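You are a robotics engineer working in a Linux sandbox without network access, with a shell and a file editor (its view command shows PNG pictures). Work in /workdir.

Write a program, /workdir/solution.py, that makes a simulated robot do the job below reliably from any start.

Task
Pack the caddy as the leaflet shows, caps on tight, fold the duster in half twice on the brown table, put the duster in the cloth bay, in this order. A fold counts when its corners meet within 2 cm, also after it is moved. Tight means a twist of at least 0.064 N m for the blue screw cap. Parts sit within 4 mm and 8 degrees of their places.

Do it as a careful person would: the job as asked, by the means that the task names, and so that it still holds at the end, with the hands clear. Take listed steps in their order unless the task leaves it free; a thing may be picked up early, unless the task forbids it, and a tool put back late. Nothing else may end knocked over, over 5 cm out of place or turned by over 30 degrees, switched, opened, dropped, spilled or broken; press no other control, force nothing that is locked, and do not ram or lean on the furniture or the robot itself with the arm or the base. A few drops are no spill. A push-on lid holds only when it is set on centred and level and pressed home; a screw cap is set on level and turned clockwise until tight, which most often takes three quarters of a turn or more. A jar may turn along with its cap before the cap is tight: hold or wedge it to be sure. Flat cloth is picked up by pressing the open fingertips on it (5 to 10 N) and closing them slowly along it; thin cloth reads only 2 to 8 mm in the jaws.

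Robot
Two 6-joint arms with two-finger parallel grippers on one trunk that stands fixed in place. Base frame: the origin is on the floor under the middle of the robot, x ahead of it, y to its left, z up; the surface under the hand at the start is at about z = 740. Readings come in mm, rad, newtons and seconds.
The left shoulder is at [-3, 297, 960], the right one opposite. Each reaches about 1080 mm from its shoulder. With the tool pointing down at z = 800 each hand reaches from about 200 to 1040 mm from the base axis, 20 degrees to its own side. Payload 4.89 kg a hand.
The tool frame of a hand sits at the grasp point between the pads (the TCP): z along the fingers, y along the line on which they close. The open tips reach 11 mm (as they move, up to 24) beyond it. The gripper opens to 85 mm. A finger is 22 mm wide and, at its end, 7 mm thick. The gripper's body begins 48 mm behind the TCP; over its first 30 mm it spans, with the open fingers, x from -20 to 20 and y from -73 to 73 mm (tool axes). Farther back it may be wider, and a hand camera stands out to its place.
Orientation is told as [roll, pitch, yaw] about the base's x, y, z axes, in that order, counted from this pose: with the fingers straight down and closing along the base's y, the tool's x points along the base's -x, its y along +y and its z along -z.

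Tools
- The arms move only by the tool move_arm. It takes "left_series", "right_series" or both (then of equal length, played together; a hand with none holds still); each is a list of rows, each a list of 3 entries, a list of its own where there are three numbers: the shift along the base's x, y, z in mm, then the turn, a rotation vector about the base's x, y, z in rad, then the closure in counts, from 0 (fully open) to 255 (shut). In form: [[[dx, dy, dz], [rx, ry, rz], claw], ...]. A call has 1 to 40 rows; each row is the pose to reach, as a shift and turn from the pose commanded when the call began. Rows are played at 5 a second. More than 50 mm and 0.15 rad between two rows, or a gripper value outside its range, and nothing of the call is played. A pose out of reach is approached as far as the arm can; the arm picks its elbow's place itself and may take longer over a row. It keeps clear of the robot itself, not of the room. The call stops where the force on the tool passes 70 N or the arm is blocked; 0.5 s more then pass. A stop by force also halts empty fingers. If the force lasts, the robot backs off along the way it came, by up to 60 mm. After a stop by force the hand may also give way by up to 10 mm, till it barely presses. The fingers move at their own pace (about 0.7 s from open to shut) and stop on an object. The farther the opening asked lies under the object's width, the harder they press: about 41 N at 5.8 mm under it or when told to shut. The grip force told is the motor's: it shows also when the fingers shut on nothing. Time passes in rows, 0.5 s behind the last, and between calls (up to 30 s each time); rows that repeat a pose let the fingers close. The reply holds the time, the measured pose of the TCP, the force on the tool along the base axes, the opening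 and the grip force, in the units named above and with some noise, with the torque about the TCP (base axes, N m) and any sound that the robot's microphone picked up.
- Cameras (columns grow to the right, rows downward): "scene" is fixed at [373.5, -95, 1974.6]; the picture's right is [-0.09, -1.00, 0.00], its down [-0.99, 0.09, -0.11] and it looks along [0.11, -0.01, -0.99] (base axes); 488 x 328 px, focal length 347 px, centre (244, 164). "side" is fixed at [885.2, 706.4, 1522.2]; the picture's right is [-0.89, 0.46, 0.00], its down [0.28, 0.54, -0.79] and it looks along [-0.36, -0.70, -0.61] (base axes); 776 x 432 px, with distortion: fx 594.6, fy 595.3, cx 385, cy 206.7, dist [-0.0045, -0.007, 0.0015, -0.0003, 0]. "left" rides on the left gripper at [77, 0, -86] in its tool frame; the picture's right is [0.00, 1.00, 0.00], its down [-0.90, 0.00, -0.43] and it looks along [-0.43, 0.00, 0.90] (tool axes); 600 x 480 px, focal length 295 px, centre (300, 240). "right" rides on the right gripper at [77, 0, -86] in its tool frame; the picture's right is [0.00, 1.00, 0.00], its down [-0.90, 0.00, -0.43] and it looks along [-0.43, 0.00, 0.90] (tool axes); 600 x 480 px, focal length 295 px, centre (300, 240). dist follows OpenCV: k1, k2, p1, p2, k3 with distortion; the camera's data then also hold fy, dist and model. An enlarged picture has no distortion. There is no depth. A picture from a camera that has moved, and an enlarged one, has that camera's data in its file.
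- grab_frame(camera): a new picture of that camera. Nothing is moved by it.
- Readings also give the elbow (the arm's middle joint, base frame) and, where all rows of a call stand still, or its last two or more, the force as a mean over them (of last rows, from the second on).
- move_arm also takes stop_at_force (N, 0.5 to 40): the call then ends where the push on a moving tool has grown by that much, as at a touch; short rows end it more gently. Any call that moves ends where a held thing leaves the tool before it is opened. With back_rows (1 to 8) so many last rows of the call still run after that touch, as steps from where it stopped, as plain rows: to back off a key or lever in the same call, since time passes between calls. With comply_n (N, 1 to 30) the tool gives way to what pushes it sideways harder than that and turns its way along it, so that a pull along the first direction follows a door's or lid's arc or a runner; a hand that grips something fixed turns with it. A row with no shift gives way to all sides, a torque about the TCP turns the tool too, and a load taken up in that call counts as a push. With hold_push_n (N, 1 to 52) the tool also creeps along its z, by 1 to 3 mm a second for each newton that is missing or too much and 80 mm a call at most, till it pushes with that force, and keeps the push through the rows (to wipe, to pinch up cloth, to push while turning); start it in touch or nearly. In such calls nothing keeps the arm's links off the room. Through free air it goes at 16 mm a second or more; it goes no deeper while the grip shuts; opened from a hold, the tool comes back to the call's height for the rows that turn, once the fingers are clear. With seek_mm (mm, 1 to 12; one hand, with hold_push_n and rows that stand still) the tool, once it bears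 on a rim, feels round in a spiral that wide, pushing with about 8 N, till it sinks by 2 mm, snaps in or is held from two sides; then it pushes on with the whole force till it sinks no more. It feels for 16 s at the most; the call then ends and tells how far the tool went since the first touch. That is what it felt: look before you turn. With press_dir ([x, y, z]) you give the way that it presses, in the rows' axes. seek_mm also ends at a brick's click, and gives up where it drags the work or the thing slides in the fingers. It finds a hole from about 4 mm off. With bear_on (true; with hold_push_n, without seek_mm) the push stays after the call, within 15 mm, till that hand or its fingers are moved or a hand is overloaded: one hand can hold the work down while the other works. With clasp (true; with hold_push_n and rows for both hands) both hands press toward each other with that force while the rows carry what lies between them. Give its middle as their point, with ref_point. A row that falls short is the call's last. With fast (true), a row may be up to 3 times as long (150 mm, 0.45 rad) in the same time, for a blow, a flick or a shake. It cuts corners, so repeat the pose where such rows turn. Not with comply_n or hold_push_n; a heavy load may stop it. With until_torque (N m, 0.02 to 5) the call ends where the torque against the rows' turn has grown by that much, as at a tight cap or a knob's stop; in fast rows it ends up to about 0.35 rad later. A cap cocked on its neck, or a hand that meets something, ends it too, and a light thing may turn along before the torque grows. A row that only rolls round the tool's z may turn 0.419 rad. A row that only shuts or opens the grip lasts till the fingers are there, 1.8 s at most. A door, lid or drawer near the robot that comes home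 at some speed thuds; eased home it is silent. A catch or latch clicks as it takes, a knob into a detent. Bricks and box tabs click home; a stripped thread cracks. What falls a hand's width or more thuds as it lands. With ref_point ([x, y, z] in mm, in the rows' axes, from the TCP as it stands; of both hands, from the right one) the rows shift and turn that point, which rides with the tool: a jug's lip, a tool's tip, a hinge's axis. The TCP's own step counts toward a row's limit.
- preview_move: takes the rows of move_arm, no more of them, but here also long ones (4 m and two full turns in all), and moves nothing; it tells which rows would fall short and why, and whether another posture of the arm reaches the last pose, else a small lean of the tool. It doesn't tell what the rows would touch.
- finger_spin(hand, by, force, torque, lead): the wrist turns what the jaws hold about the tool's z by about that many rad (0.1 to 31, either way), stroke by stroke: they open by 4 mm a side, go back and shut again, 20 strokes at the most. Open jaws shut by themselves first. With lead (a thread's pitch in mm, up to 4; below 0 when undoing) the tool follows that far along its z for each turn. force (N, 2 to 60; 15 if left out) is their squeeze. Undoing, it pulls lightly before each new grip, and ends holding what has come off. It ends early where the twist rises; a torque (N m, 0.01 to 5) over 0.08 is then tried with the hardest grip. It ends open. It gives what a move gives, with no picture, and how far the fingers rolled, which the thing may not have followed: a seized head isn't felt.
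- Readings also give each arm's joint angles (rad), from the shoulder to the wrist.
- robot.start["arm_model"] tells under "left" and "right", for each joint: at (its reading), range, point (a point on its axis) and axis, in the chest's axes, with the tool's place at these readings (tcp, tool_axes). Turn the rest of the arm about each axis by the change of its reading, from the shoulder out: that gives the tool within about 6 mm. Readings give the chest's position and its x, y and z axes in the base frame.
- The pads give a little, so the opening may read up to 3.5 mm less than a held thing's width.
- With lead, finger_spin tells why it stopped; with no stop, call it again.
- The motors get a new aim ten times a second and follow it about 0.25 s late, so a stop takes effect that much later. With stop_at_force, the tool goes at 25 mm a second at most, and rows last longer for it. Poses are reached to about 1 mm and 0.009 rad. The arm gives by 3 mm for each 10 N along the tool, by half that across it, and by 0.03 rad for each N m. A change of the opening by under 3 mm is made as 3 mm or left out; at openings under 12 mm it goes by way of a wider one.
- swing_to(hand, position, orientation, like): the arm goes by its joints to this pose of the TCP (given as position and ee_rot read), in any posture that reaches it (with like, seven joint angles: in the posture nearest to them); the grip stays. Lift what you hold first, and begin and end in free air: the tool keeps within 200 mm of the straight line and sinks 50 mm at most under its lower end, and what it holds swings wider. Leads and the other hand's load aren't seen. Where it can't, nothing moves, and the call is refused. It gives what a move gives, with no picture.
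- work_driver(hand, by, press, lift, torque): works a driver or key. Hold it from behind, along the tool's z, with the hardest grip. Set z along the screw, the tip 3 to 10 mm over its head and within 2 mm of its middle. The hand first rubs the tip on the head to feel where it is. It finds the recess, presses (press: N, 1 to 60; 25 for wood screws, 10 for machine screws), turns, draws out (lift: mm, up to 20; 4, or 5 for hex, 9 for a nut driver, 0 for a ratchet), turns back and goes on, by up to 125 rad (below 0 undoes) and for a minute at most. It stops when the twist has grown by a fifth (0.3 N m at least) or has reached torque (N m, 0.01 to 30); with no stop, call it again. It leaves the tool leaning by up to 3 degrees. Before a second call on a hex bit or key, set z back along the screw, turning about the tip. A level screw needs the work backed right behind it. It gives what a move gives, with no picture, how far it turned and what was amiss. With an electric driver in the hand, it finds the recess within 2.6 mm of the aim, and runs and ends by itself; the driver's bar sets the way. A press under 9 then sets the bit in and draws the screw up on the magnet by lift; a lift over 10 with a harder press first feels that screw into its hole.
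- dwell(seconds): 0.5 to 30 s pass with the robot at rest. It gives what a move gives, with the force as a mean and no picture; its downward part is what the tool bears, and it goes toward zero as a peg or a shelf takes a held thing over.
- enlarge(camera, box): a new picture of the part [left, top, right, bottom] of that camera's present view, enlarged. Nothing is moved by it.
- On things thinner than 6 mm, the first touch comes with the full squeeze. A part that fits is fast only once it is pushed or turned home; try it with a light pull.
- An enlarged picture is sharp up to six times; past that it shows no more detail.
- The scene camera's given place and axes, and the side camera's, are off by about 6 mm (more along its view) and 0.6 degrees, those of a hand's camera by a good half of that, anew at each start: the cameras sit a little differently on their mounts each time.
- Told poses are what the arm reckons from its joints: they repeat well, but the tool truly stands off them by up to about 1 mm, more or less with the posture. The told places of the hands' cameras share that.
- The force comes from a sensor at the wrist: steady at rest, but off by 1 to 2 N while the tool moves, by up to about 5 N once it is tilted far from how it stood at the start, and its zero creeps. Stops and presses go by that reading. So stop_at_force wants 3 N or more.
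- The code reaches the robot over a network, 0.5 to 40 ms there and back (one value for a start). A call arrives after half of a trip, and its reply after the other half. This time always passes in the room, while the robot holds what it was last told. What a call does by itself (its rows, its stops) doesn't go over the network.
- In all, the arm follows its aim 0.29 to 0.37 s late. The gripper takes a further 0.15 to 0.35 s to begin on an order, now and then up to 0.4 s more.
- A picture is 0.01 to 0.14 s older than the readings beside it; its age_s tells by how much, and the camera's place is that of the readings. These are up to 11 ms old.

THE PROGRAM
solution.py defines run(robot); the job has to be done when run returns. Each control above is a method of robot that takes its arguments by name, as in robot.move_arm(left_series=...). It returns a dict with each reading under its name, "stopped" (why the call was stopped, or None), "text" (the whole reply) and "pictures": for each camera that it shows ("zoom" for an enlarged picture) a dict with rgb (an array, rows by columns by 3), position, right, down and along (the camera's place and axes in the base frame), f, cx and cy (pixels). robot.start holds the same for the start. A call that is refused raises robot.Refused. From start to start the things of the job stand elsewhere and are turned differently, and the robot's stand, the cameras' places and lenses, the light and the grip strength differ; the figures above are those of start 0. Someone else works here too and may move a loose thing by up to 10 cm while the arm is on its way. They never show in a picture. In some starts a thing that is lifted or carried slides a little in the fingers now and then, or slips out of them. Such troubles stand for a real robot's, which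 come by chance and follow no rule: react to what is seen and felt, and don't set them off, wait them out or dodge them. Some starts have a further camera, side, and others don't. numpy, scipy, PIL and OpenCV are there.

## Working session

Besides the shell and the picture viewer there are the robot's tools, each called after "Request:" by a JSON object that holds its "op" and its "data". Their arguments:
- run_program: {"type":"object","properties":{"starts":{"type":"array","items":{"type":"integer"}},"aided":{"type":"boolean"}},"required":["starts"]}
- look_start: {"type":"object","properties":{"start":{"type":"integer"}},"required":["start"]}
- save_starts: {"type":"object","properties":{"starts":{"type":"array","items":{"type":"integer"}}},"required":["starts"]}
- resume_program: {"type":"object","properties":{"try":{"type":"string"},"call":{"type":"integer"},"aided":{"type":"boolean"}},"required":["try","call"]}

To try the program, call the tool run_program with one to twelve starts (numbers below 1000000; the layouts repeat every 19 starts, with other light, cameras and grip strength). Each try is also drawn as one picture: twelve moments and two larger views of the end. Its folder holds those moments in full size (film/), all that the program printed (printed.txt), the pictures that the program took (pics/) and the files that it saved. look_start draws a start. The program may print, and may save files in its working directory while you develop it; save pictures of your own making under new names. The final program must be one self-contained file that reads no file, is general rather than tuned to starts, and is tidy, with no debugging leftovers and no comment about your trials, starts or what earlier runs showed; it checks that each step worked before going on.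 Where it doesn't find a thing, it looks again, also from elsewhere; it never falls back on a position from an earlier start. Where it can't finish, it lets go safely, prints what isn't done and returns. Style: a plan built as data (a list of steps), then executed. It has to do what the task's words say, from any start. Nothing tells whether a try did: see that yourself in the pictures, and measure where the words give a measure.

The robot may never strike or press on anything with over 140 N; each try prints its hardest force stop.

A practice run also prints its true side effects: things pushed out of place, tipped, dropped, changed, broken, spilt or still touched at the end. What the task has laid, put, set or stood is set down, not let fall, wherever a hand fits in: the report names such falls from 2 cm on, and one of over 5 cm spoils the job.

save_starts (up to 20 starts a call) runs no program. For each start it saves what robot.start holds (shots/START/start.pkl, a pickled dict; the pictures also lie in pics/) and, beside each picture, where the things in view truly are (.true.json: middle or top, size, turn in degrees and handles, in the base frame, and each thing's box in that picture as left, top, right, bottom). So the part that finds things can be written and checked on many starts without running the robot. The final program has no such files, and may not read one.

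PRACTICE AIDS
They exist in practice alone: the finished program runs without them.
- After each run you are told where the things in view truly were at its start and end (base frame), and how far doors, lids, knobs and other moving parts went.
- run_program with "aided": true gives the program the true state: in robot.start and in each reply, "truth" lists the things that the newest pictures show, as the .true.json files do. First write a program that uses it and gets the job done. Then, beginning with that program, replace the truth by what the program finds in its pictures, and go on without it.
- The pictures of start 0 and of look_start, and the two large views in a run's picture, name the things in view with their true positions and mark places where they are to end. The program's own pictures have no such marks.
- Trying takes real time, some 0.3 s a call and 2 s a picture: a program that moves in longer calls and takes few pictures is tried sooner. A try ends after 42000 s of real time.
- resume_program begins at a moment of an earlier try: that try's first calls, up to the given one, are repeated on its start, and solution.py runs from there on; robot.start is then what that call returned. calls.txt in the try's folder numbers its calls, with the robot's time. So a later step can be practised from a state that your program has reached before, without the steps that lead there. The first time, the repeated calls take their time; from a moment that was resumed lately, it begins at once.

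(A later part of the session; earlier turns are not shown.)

```bash
cd /workdir; ls; wc -l src/*.py; cat mkf.sh
```

```text
dev
mk.sh
mk2.sh
mkf.sh
pics
runs
shots
solution.py
src
start0
tools
view
   129 src/10_base.py
   203 src/20_shapes.py
   270 src/30_vision.py
   197 src/40_motion.py
   318 src/50_station.py
   508 src/60_packing.py
   459 src/70_duster.py
    66 src/90_plan.py
  2150 total
#!/bin/bash
# clean build
cd /workdir; cat src/[1-9]*.py > solution.py; mkdir -p /tmp/ld; cd /tmp/ld; python -c "import runpy; runpy.run_path('/workdir/solution.py')['run']; print('loads clean')"
```

```bash
cd /workdir; cat src/70_duster.py
```

```text
# -------------------------------------------------------------------------------------- duster

SIDE = 323.0       # of the open duster
PRESS = 7.0        # of the fingertips on the cloth
OVERHANG = 19.5    # the duster's near edge is slid this far over the table's, so that a finger gets under its corners
LAST_OVERHANG = 24.0  # likewise with four layers, some of which end short of the others
HOOK_BITE = 25.0   # this much of a corner lies on the lower finger
LAST_BITE = 31.0   # likewise with four layers
CLOTH_FELT = 1.2   # jaws that are told to shut read more than this with cloth in them
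LAY_TILT = 50.0    # of the tool, when it lays a corner down from the side
FIRST_FOLD_SHORT = (39.5, 60.5)  # the left and the right pinch open this far short of the near edge, as the hem unrolls
SECOND_FOLD_END = (-19.0, 7.0, 13.0)  # where the held corners come down, from their places; let go, they drop outward
SMOOTHING = (22.0, 20.0)         # the left and the right one are then drawn on by this much, which takes out the slack
MID_ARC = 20                     # of the second fold's 32 poses: from this one the far end shows
TOW_HEIGHT = 70.0                # of the held corners on their way to the bay
TOW_END = (36.0, -68.0, 14.0)    # where they are let go, from the middle of the bay's floor


@dataclass
class Sheet:
    """The duster as seen from above: its outline on the table, and its four outermost corners."""
    view: View
    outline: np.ndarray
    near_left: np.ndarray
    near_right: np.ndarray
    far_right: np.ndarray
    far_left: np.ndarray

    @classmethod
    def of(cls, view, outline, table):
        yaw = (cv2.minAreaRect(table.into(outline)[:, :2].astype(np.float32))[2] + 45) % 90 - 45
        frame, corners = Pose(table.p, table.R @ turn(EZ * math.radians(yaw))), []
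        for signs in ((-1, 1, 1), (-1, -1, 1), (1, -1, 1), (1, 1, 1)):
            points = frame.into(outline) * signs
            tip = points[np.argmax(points.sum(axis=1))]  # a picture rounds it off, so take the two edges beside it
            corners.append(frame.out(points[np.linalg.norm(points - tip, axis=1) < 20].max(axis=0) * signs))
        return cls(view, outline, *corners)

    @property
    def corners(self):
        return np.array([self.near_left, self.near_right, self.far_right, self.far_left])

    @property
    def middle(self):
        return self.corners.mean(axis=0)

    @property
    def ahead(self):
        return (self.far_left + self.far_right - self.near_left - self.near_right) / 2

    @property
    def leftward(self):
        return (self.far_left + self.near_left - self.far_right - self.near_right) / 2

    def measures(self, depth, width):
        """Whether it is about so deep and wide."""
        return abs(norm(self.ahead) - depth) < 28 and abs(norm(self.leftward) - width) < 28

    def edge(self, point, outward):
        """Where a finger's track through a point leaves the cloth."""
        offsets = self.outline - point
        on_track = np.abs(offsets @ np.cross(EZ, outward)) < PAD_HALF_WIDTH
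        return point + outward * (offsets[on_track] @ outward).max()

    def misfit(self, view):
        """The share of the outline at which a picture shows bare table inside it, or cloth outside it."""
        inward = 14 * unit(self.middle - self.outline)
        inside, outside = self.outline + inward, self.outline - inward
        seen = view.sees(inside) & view.sees(outside)
        wrong = view.shows("brown", inside) | view.shows("yellow", outside) & view.shows("yellow", outside + 25 * EZ)
        return wrong[seen].sum() / max(seen.sum(), 100)


def area_of(outline):
    return cv2.contourArea(outline[:, :2].astype(np.float32))


def play_together(hands, series, **options):
    reply = hands[0].robot.move_arm(**{hand.name + "_series": rows for hand, rows in zip(hands, series)}, **options)
    for hand in hands:
        hand.read(reply)
    return reply["stopped"]


def together(hands, paths, **options):
    """Take one hand or both along paths of equal length, 40 poses at most."""
    stopped = play_together(hands, [hand.rows(path) for hand, path in zip(hands, paths)], **options)
    if stopped and "left the tool" in stopped:  # the cloth has dropped off a finger: go on from the nearest pose
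        first = int(np.argmin([norm(pose.p - hands[0].pose.p) for pose in paths[0]]))
        stopped = play_together(hands, [hand.rows(path[first:]) for hand, path in zip(hands, paths)], **options)
    if stopped or any(norm((hand.pose.p - path[-1].p)[:2]) > 12 for hand, path in zip(hands, paths)):
        raise Failed(f"the hands did not get there: {stopped or 'out of reach'}")


def shift_together(hands, shift, step, rest=0):
    count = max(1, math.ceil(1.5 * norm(shift) / step))
    shares = np.r_[smooth(np.arange(1, count + 1) / count), np.ones(rest)]
    together(hands, [[hand.pose.shifted(s * shift) for s in shares] for hand in hands])


def camera_toward(direction):
    """Tool pointing down, with its camera on the side of a level direction."""
    return np.c_[direction, np.cross(-EZ, direction), -EZ]


def on_pad(point, R, opening):
    """The tool's pose with the tip of the pad of its lower finger at a point."""
    return Pose(point - R @ (0, -math.copysign(opening / 2, R[2, 1]), finger_reach(opening)), R)


def move_upper_fingers(hands, tips, tools, openings):
    """Take the jaws through their openings, keeping the lower pads where they are."""
    play_together(hands, [[hand.rows([on_pad(tip, R, max(w, 4))])[0][:2] + [hand.counts(w)] for w in widths]
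                          for hand, tip, R, widths in zip(hands, tips, tools, openings)])
    for hand, widths in zip(hands, openings):
        hand.claw = hand.counts(widths[-1])


def check_cloth_held(hands):
    if min(hand.opening for hand in hands) < CLOTH_FELT:
        raise Failed("the duster is not in the jaws")


class Folder(Packer):
    """Folds the duster and lays it in the cloth bay.

    A pressed duster slides on the table with all its layers. So it is slid to where the hands can
    get at it: first square to the table, then twice with its loose corners over the front edge.
    """

    def __init__(self, robot):
        super().__init__(robot)
        self.hands = [self.left, self.right]
        self.duster_at = None  # where the duster's middle should be by now

    @property
    def bay(self):
        return self.caddy @ Pose(CADDY.BAY)

    @property
    def lane(self):
        """The table's y at which both hands have the same room, kept clear of the caddy and of the table's end."""
        return float(np.clip(self.table.into((self.table.p[0] + self.front, 0, 0))[1], 360, self.far_end - 190))

    # ---- looking

    def duster_outline(self, view, height):
        """The outline of the largest yellow thing on the table in a picture, taken to be so high, or None."""
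        mask = cv2.morphologyEx(view.mask("yellow").astype(np.uint8), cv2.MORPH_OPEN, np.ones((3, 3), np.uint8))
        mask = cv2.morphologyEx(mask, cv2.MORPH_CLOSE, np.ones((5, 5), np.uint8))
        outlines = [view.on_level(contour[:, 0] + 0.5, self.table_z + height) - EZ * height
                    for contour in cv2.findContours(mask, cv2.RETR_EXTERNAL, cv2.CHAIN_APPROX_NONE)[0]]
        return max((x for x in outlines if area_of(x) > 70 ** 2 and self.on_table(x.mean(axis=0), 0)), key=area_of, default=None)

    def spot_duster(self):
        """The duster's rough place from the camera overhead, or else the middle of the table's free part."""
        outline = self.duster_outline(View(self.robot.grab_frame(camera="scene")["pictures"]["scene"]), 1.0)
        if outline is None:
            return self.table.out((self.front + 0.75 * SIDE, (CADDY.HALF_Y + self.far_end) / 2, 0))
        return (outline.min(axis=0) + outline.max(axis=0)) / 2

    def overlook(self, points):
        """Poses of the right hand, the nearest first, from which its camera sees all these points."""
        middle, poses = points.mean(axis=0), []
        for height, back, yaw, lean in itertools.product(range(260, 480, 30), range(-120, 121, 30), (0, 35, -35), (8, 20, -5)):
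            R = self.table.R @ tool_axes(yaw, lean)
            pose = Pose(middle + EZ * height + back * unit(R[:, 0] * (1, 1, 0)), R)
            view = self.right.view_from(pose)
            if view.sees(points).all():
                poses.append((height + 0.8 * norm((view.eye - middle)[:2]) + abs(yaw), pose))
        poses = [pose for _, pose in sorted(poses, key=lambda option: option[0])]
        return [pose for pose, room in zip(poses, self.clearance(self.right, poses, 85.0)) if room > 15] if poses else []

    def find_duster(self, depth, width, height):
        """Measure the duster from above, expecting it to be so deep, wide and high. Looks again from elsewhere if need be."""
        for margin in (35, 50, 70, 20, 5, 100):
            if self.duster_at is None:
                self.duster_at = self.spot_duster()
            u, v = depth / 2 + margin, width / 2 + margin
            ring = [(-u, -v, 0), (u, -v, 0), (u, v, 0), (-u, v, 0)]
            border = stack([line(a, b, 12) for a, b in zip(ring, ring[1:] + ring[:1])])[0]
            poses = self.overlook(Pose(self.duster_at, self.table.R).out(border))
            if not poses:
                continue
            self.travel(poses[0], opening=85, rest=3)
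            view = self.right.look()
            outline = self.duster_outline(view, height)
            self.duster_at = None if outline is None else (outline.min(axis=0) + outline.max(axis=0)) / 2
            if outline is not None and view.sees(outline + 4 * unit(outline - self.duster_at) + EZ * height).all():
                return Sheet.of(view, outline, self.table)
        raise Failed("the duster was not found")

    def check_in_place(self, sheet):
        if sheet.misfit(self.right.look()) > 0.3:
            raise Failed("the duster has been moved")

    # ---- sliding

    def touch_down(self, sheet, grips, opening):
        """Press the fingertips on the cloth. The grips are (hand, the point between its tips, tool axes)."""
        hands = [hand for hand, _, _ in grips]
        for hand, point, R in reversed(grips):
            self.travel(Pose(point - R[:, 2] * finger_reach(opening) + EZ * 76, R), opening, hand, rest=0)
        self.check_in_place(sheet)
        shift_together(hands, -70 * EZ, 25, rest=2)
        for _ in range(3):
            together(hands, [[hand.pose] * 6 for hand in hands], hold_push_n=PRESS, press_dir=[0, 0, -1])
            if min(hand.force[2] for hand in hands) > PRESS - 2:
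                break
        return hands

    def two_grips(self, middle, reach):
        """Grips for both hands, so far to either side of a point: the left hand's is the way of reach."""
        return [(hand, middle + side * reach, camera_toward(side * unit(reach))) for hand, side in zip(self.hands, (1, -1))]

    def corner_grip(self, sheet, corner):
        """A grip for the right hand's open jaws, on the diagonal from a corner of the twice folded duster."""
        inward = unit(sheet.middle - corner)
        return [(self.right, corner + 95 * inward + 8 * EZ, camera_toward(np.cross(EZ, inward)))]

    def slide(self, sheet, grips, angle, shift):
        """Press on the cloth, turn it about its middle and shift it, never letting it hang far over the edge."""
        hands = self.touch_down(sheet, grips, 85.0 if len(grips) == 1 else 0.0)
        count, paths = min(39, math.ceil((norm(shift) + 130 * abs(angle)) / 7) + 2), [[] for _ in hands]
        for share in np.r_[smooth(np.arange(1, count + 1) / count), 1]:
            spin = turn(EZ * angle * share)
            nearest = self.table.into((sheet.corners - sheet.middle) @ spin.T + sheet.middle + share * shift)[:, 0].min()
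            aside = self.table.R[:, 0] * max(0.0, self.front - OVERHANG - 7 - nearest)
            for hand, path in zip(hands, paths):
                path.append(hand.pose.turned(spin, sheet.middle).shifted(share * shift + aside))
        together(hands, paths, hold_push_n=PRESS)
        shift_together(hands, 90 * EZ, 25)
        self.duster_at = sheet.middle + shift
        if self.left in hands:
            self.park_left()

    def slide_to_front(self, sheet, grips, edge, overhang, lane):
        """Slide the duster until an edge (its left end first) runs along the table's front edge, its middle at y = lane."""
        if CADDY.floor(self.caddy.into(sheet.middle)) > 0:
            raise Failed("the duster lies on the caddy")
        along = self.table.R.T @ (edge[0] - edge[1])
        angle, goal = math.atan2(along[0], along[1]), self.table.out((self.front - overhang, lane, 0))
        self.slide(sheet, grips, angle, goal - turn(EZ * angle) @ (np.mean(edge, axis=0) - sheet.middle) - sheet.middle)

    def line_up(self, size, grips_for, overhang, lane, tolerances):
        """Slide the duster until its two near corners overhang as asked, within tolerances. Gives it as seen then."""
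        for slack in (1, 1, 1.3, 1.6, 2):
            sheet = self.find_duster(*size)
            if not sheet.measures(*size[:2]):
                raise Failed("the duster does not lie as it should")
            near = self.table.into(sheet.corners[:2])
            if (np.abs(self.front - near[:, 0] - overhang) < slack * np.array(tolerances)).all() and abs(near[:, 1].mean() - lane) < 25:
                return sheet
            self.slide_to_front(sheet, grips_for(sheet), sheet.corners[:2], overhang, lane)
        raise Failed("the duster could not be lined up with the table's edge")

    # ---- the first fold

    def measure_table_end(self):
        sheet = self.find_duster(SIDE + 30, SIDE + 30, 1.0)
        self.far_end = self.table_edge([sheet.view], self.front + np.arange(20.0, 400, 8), np.arange(200.0, 800, 2), 1)

    def pinch(self, sheet, edges, way):
        """Pinch up the cloth at two points of its edge. The inner finger stays put while the outer one pushes the hem in."""
        opening, outside, across = 36.0, 3.0, np.cross(way, EZ)
        self.touch_down(sheet, [(hand, edge + way * (opening / 2 - outside), camera_toward(side * across))
                                for hand, edge, side in zip(self.hands, edges, (1, -1))], opening)
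        claws = np.r_[np.linspace(self.left.claw, 255, 9)[1:], 255, 255]
        rows = [[(way * min(i / 7, 1) * (opening / 2 + 1)).tolist(), [0, 0, 0], int(claw)] for i, claw in enumerate(claws)]
        play_together(self.hands, [rows, rows], hold_push_n=PRESS, press_dir=[0, 0, -1])
        self.left.claw = self.right.claw = 255
        check_cloth_held(self.hands)

    def first_fold(self):
        """Fold the far half onto the near half."""
        hands, inset, height = self.hands, 64.5, 16.0
        sheet = self.line_up((SIDE, SIDE, 1.0), lambda s: self.two_grips(s.middle - 0.42 * s.ahead, 0.33 * s.leftward),
                             -8, self.far_end - SIDE / 2 - 28, (12, 12))
        across = unit(sheet.far_left - sheet.far_right)
        way = np.cross(EZ, across)
        edges = [sheet.edge(point, -way) for point in (sheet.far_left - inset * across, sheet.far_right + inset * across)]
        places = [sheet.edge(point - 4 * across, way)
                  for point in (sheet.near_left - inset * across, sheet.near_right + inset * across)]
        self.pinch(sheet, edges, way)
        paths = []
        for hand, place, short in zip(hands, places, FIRST_FOLD_SHORT):
            shift = place - way * short + EZ * height - hand.tips
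            paths.append([hand.pose.shifted(shift * smooth(t) + EZ * 100 * math.sin(math.pi * t) ** 0.9)
                          for t in np.linspace(0, 1, 24)[1:]])
        together(hands, paths)
        self.left.claw = self.right.claw = Hand.counts(16)
        shift_together(hands, 0 * EZ, 1, rest=4)
        shift_together(hands, 45 * way, 7, rest=1)
        shift_together(hands, 90 * EZ, 35)
        self.duster_at = sheet.middle - sheet.ahead / 4
        self.park_left()
        if not self.find_duster(SIDE / 2, SIDE, 4).measures(SIDE / 2, SIDE):
            raise Failed("the first fold did not come out right")

    # ---- the second fold

    def turn_strip(self):
        """Slide the once folded duster round, so that its left end overhangs the table's front edge."""
        sheet = self.find_duster(SIDE / 2, SIDE, 4)
        if norm(sheet.leftward) > norm(sheet.ahead):
            grips = self.two_grips(sheet.middle, 0.37 * sheet.leftward)
            self.slide_to_front(sheet, grips, (sheet.far_left, sheet.near_left), OVERHANG, self.lane)

    def hook_poses(self, hand, sheet, bite, rolls=(0,), suits=lambda hand, tip, R: True):
        """Tool axes, opening, and the way of the lower fingertip under a near corner, from the hand's own side."""
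        options, inward, outline = [], hand.inward, self.table.into(sheet.outline)
        hem = inward * (inward * outline[outline[:, 0] < self.front + 5, 1]).min()
        for tilt, yaw, lean in itertools.product(range(30, 51, 5), (-20, -10, 0, 5, 10), (0, 5, 10, 15, 25)):
            R, depth = self.table.R @ tool_axes(inward * yaw, lean, inward * tilt), HOOK_BITE * math.cos(math.radians(tilt))
            opening = min(85.0, (depth + 22) / abs(R[2, 1]))
            tool, fingers = on_pad(np.zeros(3), self.table.R.T @ R, opening), finger_points(opening)
            balls = np.vstack([np.c_[fingers, np.zeros(len(fingers))], gripper_balls(opening)])
            for out in range(10, 22):
                if (box_distance(tool.out(balls[:, :3]), (out, -999, -999), (999, 999, depth)) - balls[:, 3]).min() > 1.5:
                    under = HOOK_BITE * math.sin(math.radians(tilt)) + 2
                    tips = self.table.out([(self.front - out, hem + inward * v, z) for v, z in (
                        (-18, 50), (-18, -depth), (under, -depth), (bite + 2, 1.5 + 0.2 * lean))])
                    options.append((tilt - 2 * out - 1.5 * lean - 0.6 * abs(yaw), R, opening, tips))
                    break
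        for (_, R, opening, tips), roll in itertools.product(sorted(options, key=lambda option: -option[0]), rolls):
            R = R @ turn(EZ * inward * math.radians(roll))
            poses = [on_pad(tip, R, opening) for tip in tips] + [on_pad(tips[-1], R, 4)]
            if hand.posture(np.array([pose.p for pose in poses]), np.array([R] * len(poses)))[2].all() and suits(hand, tips[-1], R):
                return R, opening, tips
        raise Failed("the hand cannot get under the duster")

    def hook(self, hand, R, opening, tips):
        """Put one finger under an overhanging corner, and shut the other finger on it."""
        self.travel(on_pad(tips[0], R, opening), opening, hand, rest=0)
        hand.go(on_pad(tips[1], R, opening).raised(self.table_z + 8 - tips[1][2]), step=20)
        if hand.creep(on_pad(tips[1], R, opening).p - hand.pose.p, 4, 8):
            self.front -= 3
            raise Failed("a finger has met the table's edge")
        shares = np.r_[np.linspace(1, 2, 8), np.linspace(2, 3, 7)[1:], 3]
        together([hand], [[on_pad(np.array([np.interp(s, range(4), c) for c in tips.T]), R, opening) for s in shares]])
        move_upper_fingers([hand], [tips[-1]], [R], [np.r_[np.linspace(opening, 0, 9)[1:], 0, 0]])
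        check_cloth_held([hand])

    def roll_over(self, hand, start, R, goal):
        """Poses that carry a corner, held from the side, in an arc to its place, turning it upside down."""
        ahead, roll = self.table.R[:, 0], hand.inward * math.pi * EZ
        mirrored = (np.eye(3) - 2 * np.outer(ahead, ahead)) @ R @ np.diag([1, -1, 1])
        closing = self.table.R @ tool_axes(0, 0, hand.inward * LAY_TILT)[:, 1]
        last = swing(mirrored[:, 1], np.sign(mirrored[:, 1] @ closing) * closing) @ mirrored
        rest, bulge = rotvec(last @ (R @ turn(roll)).T), 100 * EZ + 3 * hand.inward * self.table.R[:, 1]
        return [on_pad(start + (goal - start) * smooth(t) + bulge * math.sin(math.pi * t) ** 0.9,
                       turn(t * rest) @ R @ turn(t * roll), 0) for t in np.linspace(0, 1, 33)[1:]]

    def corner_seen(self, corner):
        """Where the right camera has the cloth's edges near a far right corner: ahead of that point, and beside it."""
        view, (ahead, left, _), steps = self.right.look(), self.table.R.T, np.arange(40.0, -40, -0.5)
        shift = np.zeros(3)
        for outward, along in ((ahead, left), (-left, -ahead)):
            points = corner + 4 * EZ + np.arange(35.0, 60, 4)[:, None, None] * along + steps[:, None] * outward
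            shift += outward * np.median(steps[np.argmax(view.shows("yellow", points), axis=1)])
        return shift

    def second_fold(self):
        """Fold the near half of the strip onto the far half, holding its end from both sides."""
        hands, (ahead, left, _) = self.hands, self.table.R.T
        sheet = self.line_up((SIDE, SIDE / 2, 4), lambda s: self.two_grips(s.middle, -0.37 * s.ahead), OVERHANG, self.lane, (3.5, 3.5))
        ends = {self.left: (sheet.near_left, sheet.far_left), self.right: (sheet.near_right, sheet.far_right)}

        def place(hand, tip):
            near, far = ends[hand]
            offset = (tip - near) * (1, 1, 0)
            return far + offset - 2 * ahead * (offset @ ahead) + self.table.R @ SECOND_FOLD_END

        def suits(hand, tip, R):
            return self.clearance(hand, self.roll_over(hand, tip, R, place(hand, tip)), 4.0).min() > 4

        hooks = {hand: self.hook_poses(hand, sheet, HOOK_BITE, (-180, 0, -170, -160), suits) for hand in hands}
        R, _, (*_, tip) = hooks[self.right]
        self.travel(self.roll_over(self.right, tip, R, place(self.right, tip))[MID_ARC - 1], opening=0)
        before = self.corner_seen(sheet.far_right)
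        for hand in reversed(hands):  # one by one: there is no room between the corners for two open grippers
            self.hook(hand, *hooks[hand])
        goals = [place(hand, hand.tips) for hand in hands]
        goals[0] = goals[1] + unit(goals[0] - goals[1]) * (norm(self.left.tips - self.right.tips) - 6)
        paths = [self.roll_over(hand, hand.tips, hand.pose.R, goal) for hand, goal in zip(hands, goals)]
        together(hands, [path[:MID_ARC] + [path[MID_ARC - 1]] for path in paths])
        drag = np.clip(self.corner_seen(sheet.far_right) - before, -25, 8)  # the strip slides as its end is taken up
        goals, shares = [goal + drag for goal in goals], np.minimum(np.arange(1, 99) / 8, 1)
        together(hands, [[pose.shifted(s * drag) for pose, s in zip(path[MID_ARC:] + path[-1:], shares)] for path in paths])
        tools, goals = [path[-1].R for path in paths], [goal + on * ahead for goal, on in zip(goals, SMOOTHING)]
        together(hands, [[path[-1].shifted(drag + s * on * ahead) for s in (0.2, 0.4, 0.6, 0.8, 1, 1)]
                         for path, on in zip(paths, SMOOTHING)])
        move_upper_fingers(hands, goals, tools, [(8, 14, 20, 20, 20)] * 2)
        together(hands, [[on_pad(goal + s * (8 * EZ - 45 * hand.inward * left), R, 20) for s in np.linspace(0, 1, 9)[1:]]
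                         for hand, goal, R in zip(hands, goals, tools)])
        shift_together(hands, 90 * EZ, 35)
        self.duster_at = sheet.middle + sheet.ahead / 4
        self.park_left()
        if not self.find_duster(SIDE / 2, SIDE / 2, 4).measures(SIDE / 2, SIDE / 2):
            raise Failed("the second fold did not come out right")

    # ---- into the bay

    def turn_square(self):
        """Slide the folded duster round, so that its loose corners overhang the table's front edge."""
        sheet = self.find_duster(SIDE / 2, SIDE / 2, 4)
        edge = (sheet.near_right, sheet.far_right)
        self.slide_to_front(sheet, self.corner_grip(sheet, sheet.far_right), edge, LAST_OVERHANG, self.lane + 40)

    def tow(self):
        """Draw the duster by its held corners along the bay's diagonal, into the bay's far right corner."""
        hand, bay = self.right, self.bay
        start, end = hand.pose.out(EZ * finger_reach(0)), bay.out(TOW_END)
        controls = np.array([start, bay.out((self.table.into(start)[0] + 10, 75, 0)), end - bay.R @ (160, -160, 0), end])
        t = np.linspace(0, 1, 400)[:, None]
        curve = sum(math.comb(3, i) * t ** i * (1 - t) ** (3 - i) * point for i, point in enumerate(controls))
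        along = np.r_[0, np.cumsum(np.linalg.norm(np.diff(curve, axis=0), axis=1))]
        curve[:, 2] = np.interp(along, (0, 70, along[-1] - 90, along[-1]), (start[2], *[self.table_z + TOW_HEIGHT] * 2, end[2]))
        ends = [bay.R @ tool_axes(yaw, -lean) for lean in range(0, 36, 5) for yaw in (90, 75, 60)]
        room = self.clearance(hand, [on_pad(end, R, 0) for R in ends], 0.0)
        last, poses = ends[int(np.argmax(np.minimum(room, 8)))], []
        for s in smooth(np.linspace(0, 1, 65)[1:]) * along[-1]:
            upright = turn(smooth(min(s / 100, 1)) * rotvec(self.table.R @ DOWN @ hand.pose.R.T)) @ hand.pose.R
            R = turn(smooth(np.clip((s - 40) / (0.6 * along[-1]), 0, 1)) * rotvec(last @ DOWN.T @ self.table.R.T)) @ upright
            poses.append(on_pad(curve[np.searchsorted(along, s - 1e-6)], R, 0))
        together([hand], [poses[:40]])
        together([hand], [poses[40:] + poses[-1:]])

    def stow_duster(self):
        """Take the duster by its four corners, and lay it in the cloth bay."""
        hand = self.right
        if not self.caddy_in_place(self.look_from(*CADDY_VIEWS[0]), self.things()):
            self.find_caddy_again()
        sheet = self.line_up((SIDE / 2, SIDE / 2, 4), lambda s: self.corner_grip(s, s.near_right),
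                             LAST_OVERHANG, self.lane + 40, (15, 3.5))
        self.hook(hand, *self.hook_poses(hand, sheet, LAST_BITE))
        self.tow()
        hand.set_opening(36)
        hand.go(hand.pose.shifted(self.bay.R @ (10, 0, 25)), step=6)
        hand.go(hand.pose.raised(130))
        self.duster_at = self.bay.p

    def check_bay(self):
        """See that the duster lies within the bay's rim."""
        sheet = self.find_duster(SIDE / 2, SIDE / 2, 10)
        if np.abs(self.bay.into(sheet.outline)[:, :2]).max() > CADDY.HALF_X + 8:
            raise Failed("the duster does not lie within the bay")

    def recover(self):
        """After a step has gone wrong: let go of the cloth, or put down the part that is held, and get clear."""
        if self.table is None:
            return
        if not self.held:
            for hand in self.hands:
                hand.set_opening(max(hand.opening, 20.0))
            self.park_left()
        super().recover()
```

```bash
cd /workdir; cat src/10_base.py src/40_motion.py src/90_plan.py
```

```text
"""Pack the cleaning caddy as its leaflet shows, fold the duster twice and lay it in the cloth bay.

Lengths are in mm, forces in N, angles in rad unless a name says otherwise. The job is the list PLAN
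at the end of this file; run() works through it, and every step checks its own result.
"""
import itertools
import math
from dataclasses import dataclass, field

import cv2
import numpy as np
from scipy.optimize import least_squares
from scipy.spatial.transform import Rotation

EX, EY, EZ = np.eye(3)
DOWN = np.diag([-1.0, 1.0, -1.0])  # tool axes with the fingers down, closing along y
TABLE_Z = 740.0                    # nominal height of the table; the survey measures it


class Failed(Exception):
    """A step did not work out."""


# ------------------------------------------------------------------------------------ geometry

def unit(v):
    v = np.asarray(v, float)
    return v / np.maximum(np.linalg.norm(v, axis=-1, keepdims=True), 1e-12)


def second(pair):
    return pair[1]


def norm(v):
    return float(np.linalg.norm(v))


def turn(rotvec):
    return Rotation.from_rotvec(rotvec).as_matrix()


def rotvec(matrix):
    return Rotation.from_matrix(matrix).as_rotvec()


def swing(a, b):
    """The shortest rotation that takes direction a to direction b."""
    axis = np.cross(a, b)
    return turn(unit(axis) * math.atan2(norm(axis), np.dot(a, b)))


def degrees_between(a, b):
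    return math.degrees(math.atan2(norm(np.cross(a, b)), np.dot(a, b)))


def tool_axes(yaw_deg, lean_deg=0.0, tilt_deg=0.0):
    """Tool pointing down, tilted toward y, leaned toward -x, then turned about the vertical."""
    return Rotation.from_euler("xyz", (tilt_deg, lean_deg, yaw_deg), degrees=True).as_matrix() @ DOWN


def frame_along(axis):
    """Axes with z along the given direction and a level y."""
    y = unit(np.cross(EZ, axis)) if abs(axis[2]) < 0.5 else swing(EZ, axis)[:, 1]
    return np.c_[np.cross(y, axis), y, axis]


def heading(angle_deg):
    return np.array([math.cos(math.radians(angle_deg)), math.sin(math.radians(angle_deg)), 0.0])


@dataclass
class Pose:
    p: np.ndarray
    R: np.ndarray = field(default_factory=lambda: np.eye(3))

    def __matmul__(self, other):
        return Pose(self.p + self.R @ other.p, self.R @ other.R)

    @property
    def axis(self):
        return self.R[:, 2]

    @property
    def upward(self):
        """1 if the z axis points up, -1 if it points down, 0 if it lies about level."""
        return int(self.axis[2] / 0.7)

    def inverse(self):
        return Pose(-self.R.T @ self.p, self.R.T)

    def out(self, points):
        return np.asarray(points, float) @ self.R.T + self.p

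    def into(self, points):
        return (np.asarray(points, float) - self.p) @ self.R

    def shifted(self, by):
        return Pose(self.p + by, self.R)

    def raised(self, by):
        return self.shifted(EZ * by)

    def turned(self, matrix, pivot):
        return Pose(pivot + matrix @ (self.p - pivot), matrix @ self.R)


def box_distance(points, low, high):
    """Signed distance of points from an axis-parallel box."""
    q = np.maximum(np.subtract(low, points), np.subtract(points, high))
    return np.linalg.norm(np.maximum(q, 0), axis=-1) + np.minimum(q.max(axis=-1), 0)


def circle(centre, radius, count):
    """Points and tangents of a level circle."""
    a = np.linspace(0, 2 * math.pi, count, endpoint=False)
    c, s, zero = np.cos(a), np.sin(a), np.zeros(count)
    return np.c_[c, s, zero] * radius + centre, np.c_[-s, c, zero]


def line(a, b, count):
    """Points and tangents of a straight edge, short of its ends."""
    a, b = np.array(a, float), np.array(b, float)
    return a + (np.arange(count)[:, None] + 0.5) / count * (b - a), np.tile(unit(b - a), (count, 1))


def stack(curves):
    return np.vstack([c[0] for c in curves]), np.vstack([c[1] for c in curves])


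# -------------------------------------------------------------------------------------- motion

UPPER_ARM, FOREARM, WRIST_SIDE, WRIST_LINK, TOOL_LENGTH = 425.0, 392.0, 134.0, 100.0, 242.0
ARM_RADIUS, ROLL_LIMIT = 50.0, 2.95
COLUMN_ROOM, BEAM_ROOM = 156.0, 135.0  # the wrist keeps this far from its arm's base and from the beam that bears it
BEAM = ((-60.0, -600.0, 600.0), (120.0, 600.0, 797.0))
FINEST_SCALE = 4.0  # pixels to the mm in an enlarged picture
CAMERA_ON_HAND = Pose(np.array([77.0, 0.0, -86.0]), np.array([[0, -0.903, -0.43], [1, 0, 0], [0, -0.43, 0.903]]))


def finger_points(opening):
    """Points on the corners and outer faces of the two fingers, in the tool frame."""
    h, t = opening / 2, finger_reach(opening)
    half = [(x, h + thickness, t - back) for x in (-11, 0, 11)
            for back, thickness in ((0, 0), (0, 7), (6, 12), (15, 13.5), (25, 13.5), (36, 13.5))]
    return np.array(half + [(x, -y, z) for x, y, z in half], float)


def gripper_balls(opening):
    """Balls (x, y, z, radius) that cover the hand behind its fingers, in the tool frame."""
    h, t = opening / 2, finger_reach(opening)
    knuckle, driver = np.array([h + 17, t - 48]), np.array([52 + 0.13 * opening, -78])
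    links = [(*(knuckle + s * (driver - knuckle)), 9.5) for s in (0, 0.33, 0.66, 1)]
    links += [(h + 7, t - 46, 9.0), (h / 2 + 10, t / 2 - 58, 9.0)]
    balls = [(x, side * y, z, r) for y, z, r in links for x in (-10, 10) for side in (-1, 1)]
    balls += [(x, y, -60, 12) for x in (-9, 9) for y in (-14, 0, 14)] + [(0, y, -90, 30) for y in (-12, 12)]
    balls += [(0, 0, z, 40) for z in range(-125, -280, -30)]
    balls += [(80, 0, -99, 18), (55, 0, -110, 9), (-42, 0, -92, 18), (-42, 0, -106, 18)]
    return np.array(balls, float)


def smooth(t):
    return t * t * (3 - 2 * t)


class Hand:
    """One arm with its gripper and camera."""

    def __init__(self, robot, name):
        self.robot, self.name = robot, name
        self.inward = 1.0 if name == "right" else -1.0
        self.base = np.add(robot.start["arm_model"][name]["point"][0], robot.start["chest position"])
        self.mount = np.zeros(6)
        self.read(robot.start)
        self.claw = self.counts(self.opening)

    def read(self, reply):
        def get(key):
            return reply[f"{self.name}_{key}"]
        self.pose = Pose(np.array(get("position"), float), Rotation.from_euler("xyz", get("ee_rot")).as_matrix() @ DOWN)
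        self.force, self.torque = np.array(get("force"), float), np.array(get("wrist_torque"), float)
        self.opening, self.grip_force, self.reply = float(get("opening")), float(get("grip_force")), reply
        return reply

    @property
    def tips(self):
        """The point between the fingertips."""
        return self.pose.out(EZ * finger_reach(self.opening))

    @staticmethod
    def counts(opening):
        return int(np.clip(round(np.interp(opening, (0, 4.3, 25.2, 85.2), (255, 240, 180, 0))), 0, 255))

    def posture(self, p, R):
        """For tool poses: balls that cover the arm, the wrist's roll, and whether the pose is in easy reach."""
        z = R[..., :, 2]
        wrist = p - TOOL_LENGTH * z
        d = wrist - self.base
        across = np.maximum(np.hypot(d[..., 0], d[..., 1]), WRIST_SIDE + 1)
        pan = np.arctan2(d[..., 1], d[..., 0]) - self.inward * np.arcsin(WRIST_SIDE / across)
        ahead = np.stack([np.cos(pan), np.sin(pan), 0 * pan], axis=-1)
        left = np.cross(EZ, ahead)
        link = unit(np.cross(z, left))
        corner = wrist - WRIST_LINK * link
        forearm_end = corner - (WRIST_SIDE - 7) * self.inward * left
        r, h = ((forearm_end - self.base) * ahead).sum(axis=-1), forearm_end[..., 2] - self.base[2]
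        span = np.maximum(np.hypot(r, h), 1.0)
        bend = np.arccos(np.clip((UPPER_ARM ** 2 + span ** 2 - FOREARM ** 2) / (2 * UPPER_ARM * span), -1, 1))
        rise = (np.arctan2(h, r) + bend)[..., None]
        elbow = self.base + UPPER_ARM * (np.cos(rise) * ahead + np.sin(rise) * EZ)
        outer = forearm_end - 22 * self.inward * left
        centres = [a + s * (b - a) for a, b in ((wrist, corner), (corner, outer), (forearm_end, elbow))
                   for s in (0.25, 0.5, 0.75, 1.0)]
        x = R[..., :, 0]
        roll = np.arctan2((np.cross(x, link) * z).sum(axis=-1), -(x * link).sum(axis=-1))
        easy = (span < UPPER_ARM + FOREARM - 12) & (span > 138) & (r > 90) & (np.abs((z * left).sum(axis=-1)) < 0.9)
        close = np.stack(centres[:8] + [p - back * z for back in (120, 180, TOOL_LENGTH)], axis=-2)
        easy &= box_distance(close, self.base - 160 * EZ, self.base + 10 * EZ).min(axis=-1) > COLUMN_ROOM
        easy &= box_distance(close, *BEAM).min(axis=-1) > BEAM_ROOM
        return np.stack(centres, axis=-2), roll, easy & (np.abs(roll) < ROLL_LIMIT)

    def balls(self, poses, opening):
        """Centres (for each pose) and radii of balls that cover the gripper and the arm."""
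        gripper = gripper_balls(opening)
        arm = self.posture(np.array([x.p for x in poses]), np.array([x.R for x in poses]))[0]
        centres = np.concatenate([[x.out(gripper[:, :3]) for x in poses], arm], axis=1)
        return centres, np.r_[gripper[:, 3], np.full(arm.shape[1], ARM_RADIUS)]

    def gap_to(self, other, poses, opening):
        """Free room at each pose between this hand and the other one, where that is now."""
        (centres, radii), (others, sizes) = self.balls(poses, opening), other.balls([other.pose], other.opening)
        return (np.linalg.norm(centres[:, :, None] - others[0], axis=-1) - radii[:, None] - sizes).min(axis=(1, 2))

    def path(self, start, goal, step=35.0, turn_step=0.11):
        """Poses from start to goal: a straight line, turning the way round that the wrist allows."""
        q = Rotation.from_matrix(goal.R @ start.R.T).as_quat()
        spin = (2 * math.atan2(q[2], q[3]) + math.pi) % (2 * math.pi) - math.pi
        lean = rotvec(turn(-spin * EZ) @ goal.R @ start.R.T)
        for total in (spin, spin - math.copysign(2 * math.pi, spin)):
            count = max(norm(goal.p - start.p) / step, math.hypot(total, norm(lean)) / turn_step)
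            count = max(1, math.ceil(1.5 * count))
            poses = [Pose(start.p + s * (goal.p - start.p), turn(s * total * EZ) @ turn(s * lean) @ start.R)
                     for s in smooth(np.arange(1, count + 1) / count)]
            roll = self.posture(np.array([start.p] + [x.p for x in poses]), np.array([start.R] + [x.R for x in poses]))[1]
            if np.abs(np.diff(roll)).max() < math.pi:
                break
        return poses

    def rows(self, poses):
        return [[(x.p - self.pose.p).tolist(), rotvec(x.R @ self.pose.R.T).tolist(), self.claw] for x in poses]

    def play(self, rows, **options):
        return self.read(self.robot.move_arm(**{self.name + "_series": rows}, **options))

    def follow(self, poses, **options):
        """Pass through the poses, in as few calls as possible. Gives the reason of a stop, or None."""
        while poses:
            count = 0
            while count < min(len(poses), 40) and norm(rotvec(poses[count].R @ self.pose.R.T)) < 2.9:
                count += 1
            first = self.path(self.pose, poses[0], 45.0, 0.14)[:-1] if self.far_from(poses[0]) else []
            batch = (first + poses[:count])[:40]
            poses = poses[max(len(batch) - len(first), 0):]
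            stopped = self.play(self.rows(batch), **options)["stopped"]
            if stopped:
                return stopped
        return None

    def far_from(self, pose):
        return norm(pose.p - self.pose.p) > 48 or norm(rotvec(pose.R @ self.pose.R.T)) > 0.145

    def go(self, *goals, opening=None, rest=0, step=35.0, **options):
        """Move through the goals and stay there for some rows. Gives the reason of a stop, or None."""
        if opening is not None:
            self.claw = self.counts(opening)
        poses = []
        for start, goal in zip((self.pose,) + goals, goals):
            poses += self.path(start, goal, step)
        stopped = self.follow(poses + [goals[-1]] * rest, **options)
        if not stopped and (norm(goals[-1].p - self.pose.p) > 12 or self.far_from(goals[-1])):
            return "the pose was out of reach"
        return stopped

    def creep(self, shift, step, force):
        """Move straight by shift at an even pace until a touch. Tells whether there was one."""
        count = max(1, math.ceil(norm(shift) / step))
        return bool(self.follow([self.pose.shifted(shift * i / count) for i in range(1, count + 1)], stop_at_force=force))

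    def stay(self, rows, **options):
        return self.play([[[0, 0, 0], [0, 0, 0], self.claw]] * rows, **options)

    def push(self, force, rows=5, **options):
        """Press straight down with a force. Gives the reply."""
        return self.stay(rows, hold_push_n=force, press_dir=[0, 0, -1], **options)

    def ease(self):
        """Take off a push, so that the tool stays where it is when the jaws open."""
        if self.force[2] > 3:
            self.push(1, 4)

    def set_opening(self, opening, rows=4):
        self.claw = self.counts(opening)
        self.stay(rows)

    def view_from(self, pose):
        """The camera as it would be with the open hand at a pose."""
        return Camera(self.robot.start["pictures"][self.name], pose @ CAMERA_ON_HAND, self.mount, pose, 85.0)

    def look(self):
        picture = self.robot.grab_frame(camera=self.name)["pictures"][self.name]
        return View(picture, self.mount, self.pose, self.opening)

    def look_at(self, points, margin):
        """An enlarged picture of these points with a margin (mm) round them."""
        local = (self.pose @ CAMERA_ON_HAND).into(points)
        lens = self.robot.start["pictures"][self.name]
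        height, width = lens["rgb"].shape[:2]
        depth = np.maximum(local[:, 2:], 20.0)
        pixels = (lens["cx"], lens["cy"]) + lens["f"] * local[:, :2] / depth
        low, high = (pixels - lens["f"] * margin / depth).min(axis=0), (pixels + lens["f"] * margin / depth).max(axis=0)
        least = max(1 / 6, lens["f"] / depth.mean() / FINEST_SCALE)
        half = np.array([width, height]) / 2 * min(max(((high - low) / (width, height)).max(), least), 1)
        middle = np.clip((low + high) / 2, half, (width, height) - half)
        box = [int(round(v)) for v in (*(middle - half), *(middle + half))]
        return View(self.robot.enlarge(camera=self.name, box=box)["pictures"]["zoom"], self.mount, self.pose, self.opening)



# ---------------------------------------------------------------------------------------- plan

CONTAINERS = {"swab tube": "far right", "polish jar": "middle right", "dust blower": "middle left",
              "spray can": "near right", "dropper bottle": "near left"}

#       what is to be done, the method that does it, its arguments
PLAN = [
    ("find the things", "survey", ()),
    ("make room for the hand", "make_room", (CONTAINERS,)),
    *((f"stand the {name} in its pocket", "seat", (name, seat)) for name, seat in CONTAINERS.items()),
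    ("press the green cap on the swab tube", "push_cap", ("green cap", "swab tube", 66.0)),
    ("press the red cap on the spray can", "push_cap", ("red cap", "spray can", 83.0)),
    ("screw the blue cap on the dropper bottle", "screw_cap", ("blue cap", "dropper bottle", 75.0)),
    ("stand the black brush in the right socket", "seat", ("black brush", "right socket")),
    ("stand the blue brush in the left socket", "seat", ("blue brush", "left socket")),
    ("find the duster and the table's end", "measure_table_end", ()),
    ("fold the duster in half", "first_fold", ()),
    ("turn the duster lengthwise", "turn_strip", ()),
    ("fold the duster in half again", "second_fold", ()),
    ("turn the duster's corners to the table's edge", "turn_square", ()),
    ("lay the duster in the cloth bay", "stow_duster", ()),
    ("see that the duster lies within the bay", "check_bay", ()),
]
IN_ANY_ORDER = ("seat", "push_cap", "screw_cap")  # one of these may go ahead while an earlier one is blocked
ATTEMPTS = 4


def attempt(worker, method, *arguments):
    """Run a step once. Gives what went wrong, or None."""
    try:
        getattr(worker, method)(*arguments)
    except (Failed, ValueError, worker.robot.Refused) as trouble:
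        return trouble
    return None


def carry_out(worker, plan):
    """Work through the steps, trying again where one fails. Gives those that are not done."""
    to_do, blocked, failures = list(plan), [], []
    while to_do:
        step = next((step for step in to_do if step not in blocked), None)
        if step is None or (blocked and step[1] not in IN_ANY_ORDER) or failures.count(step) == ATTEMPTS:
            break
        what, method, arguments = step
        trouble = attempt(worker, method, *arguments)
        if trouble is None:
            to_do.remove(step)
            blocked.clear()
            continue
        print(f"Could not {what}: {trouble}.")
        if isinstance(trouble, Blocked):
            blocked.append(step)
        else:
            failures.append(step)
            attempt(worker, "recover")
    return to_do


def run(robot):
    not_done = carry_out(Folder(robot), PLAN)
    if not_done:
        print("Not done: " + "; ".join(what for what, _, _ in not_done) + ".")
    else:
        print("The caddy is packed, and the duster lies folded in the cloth bay.")
```

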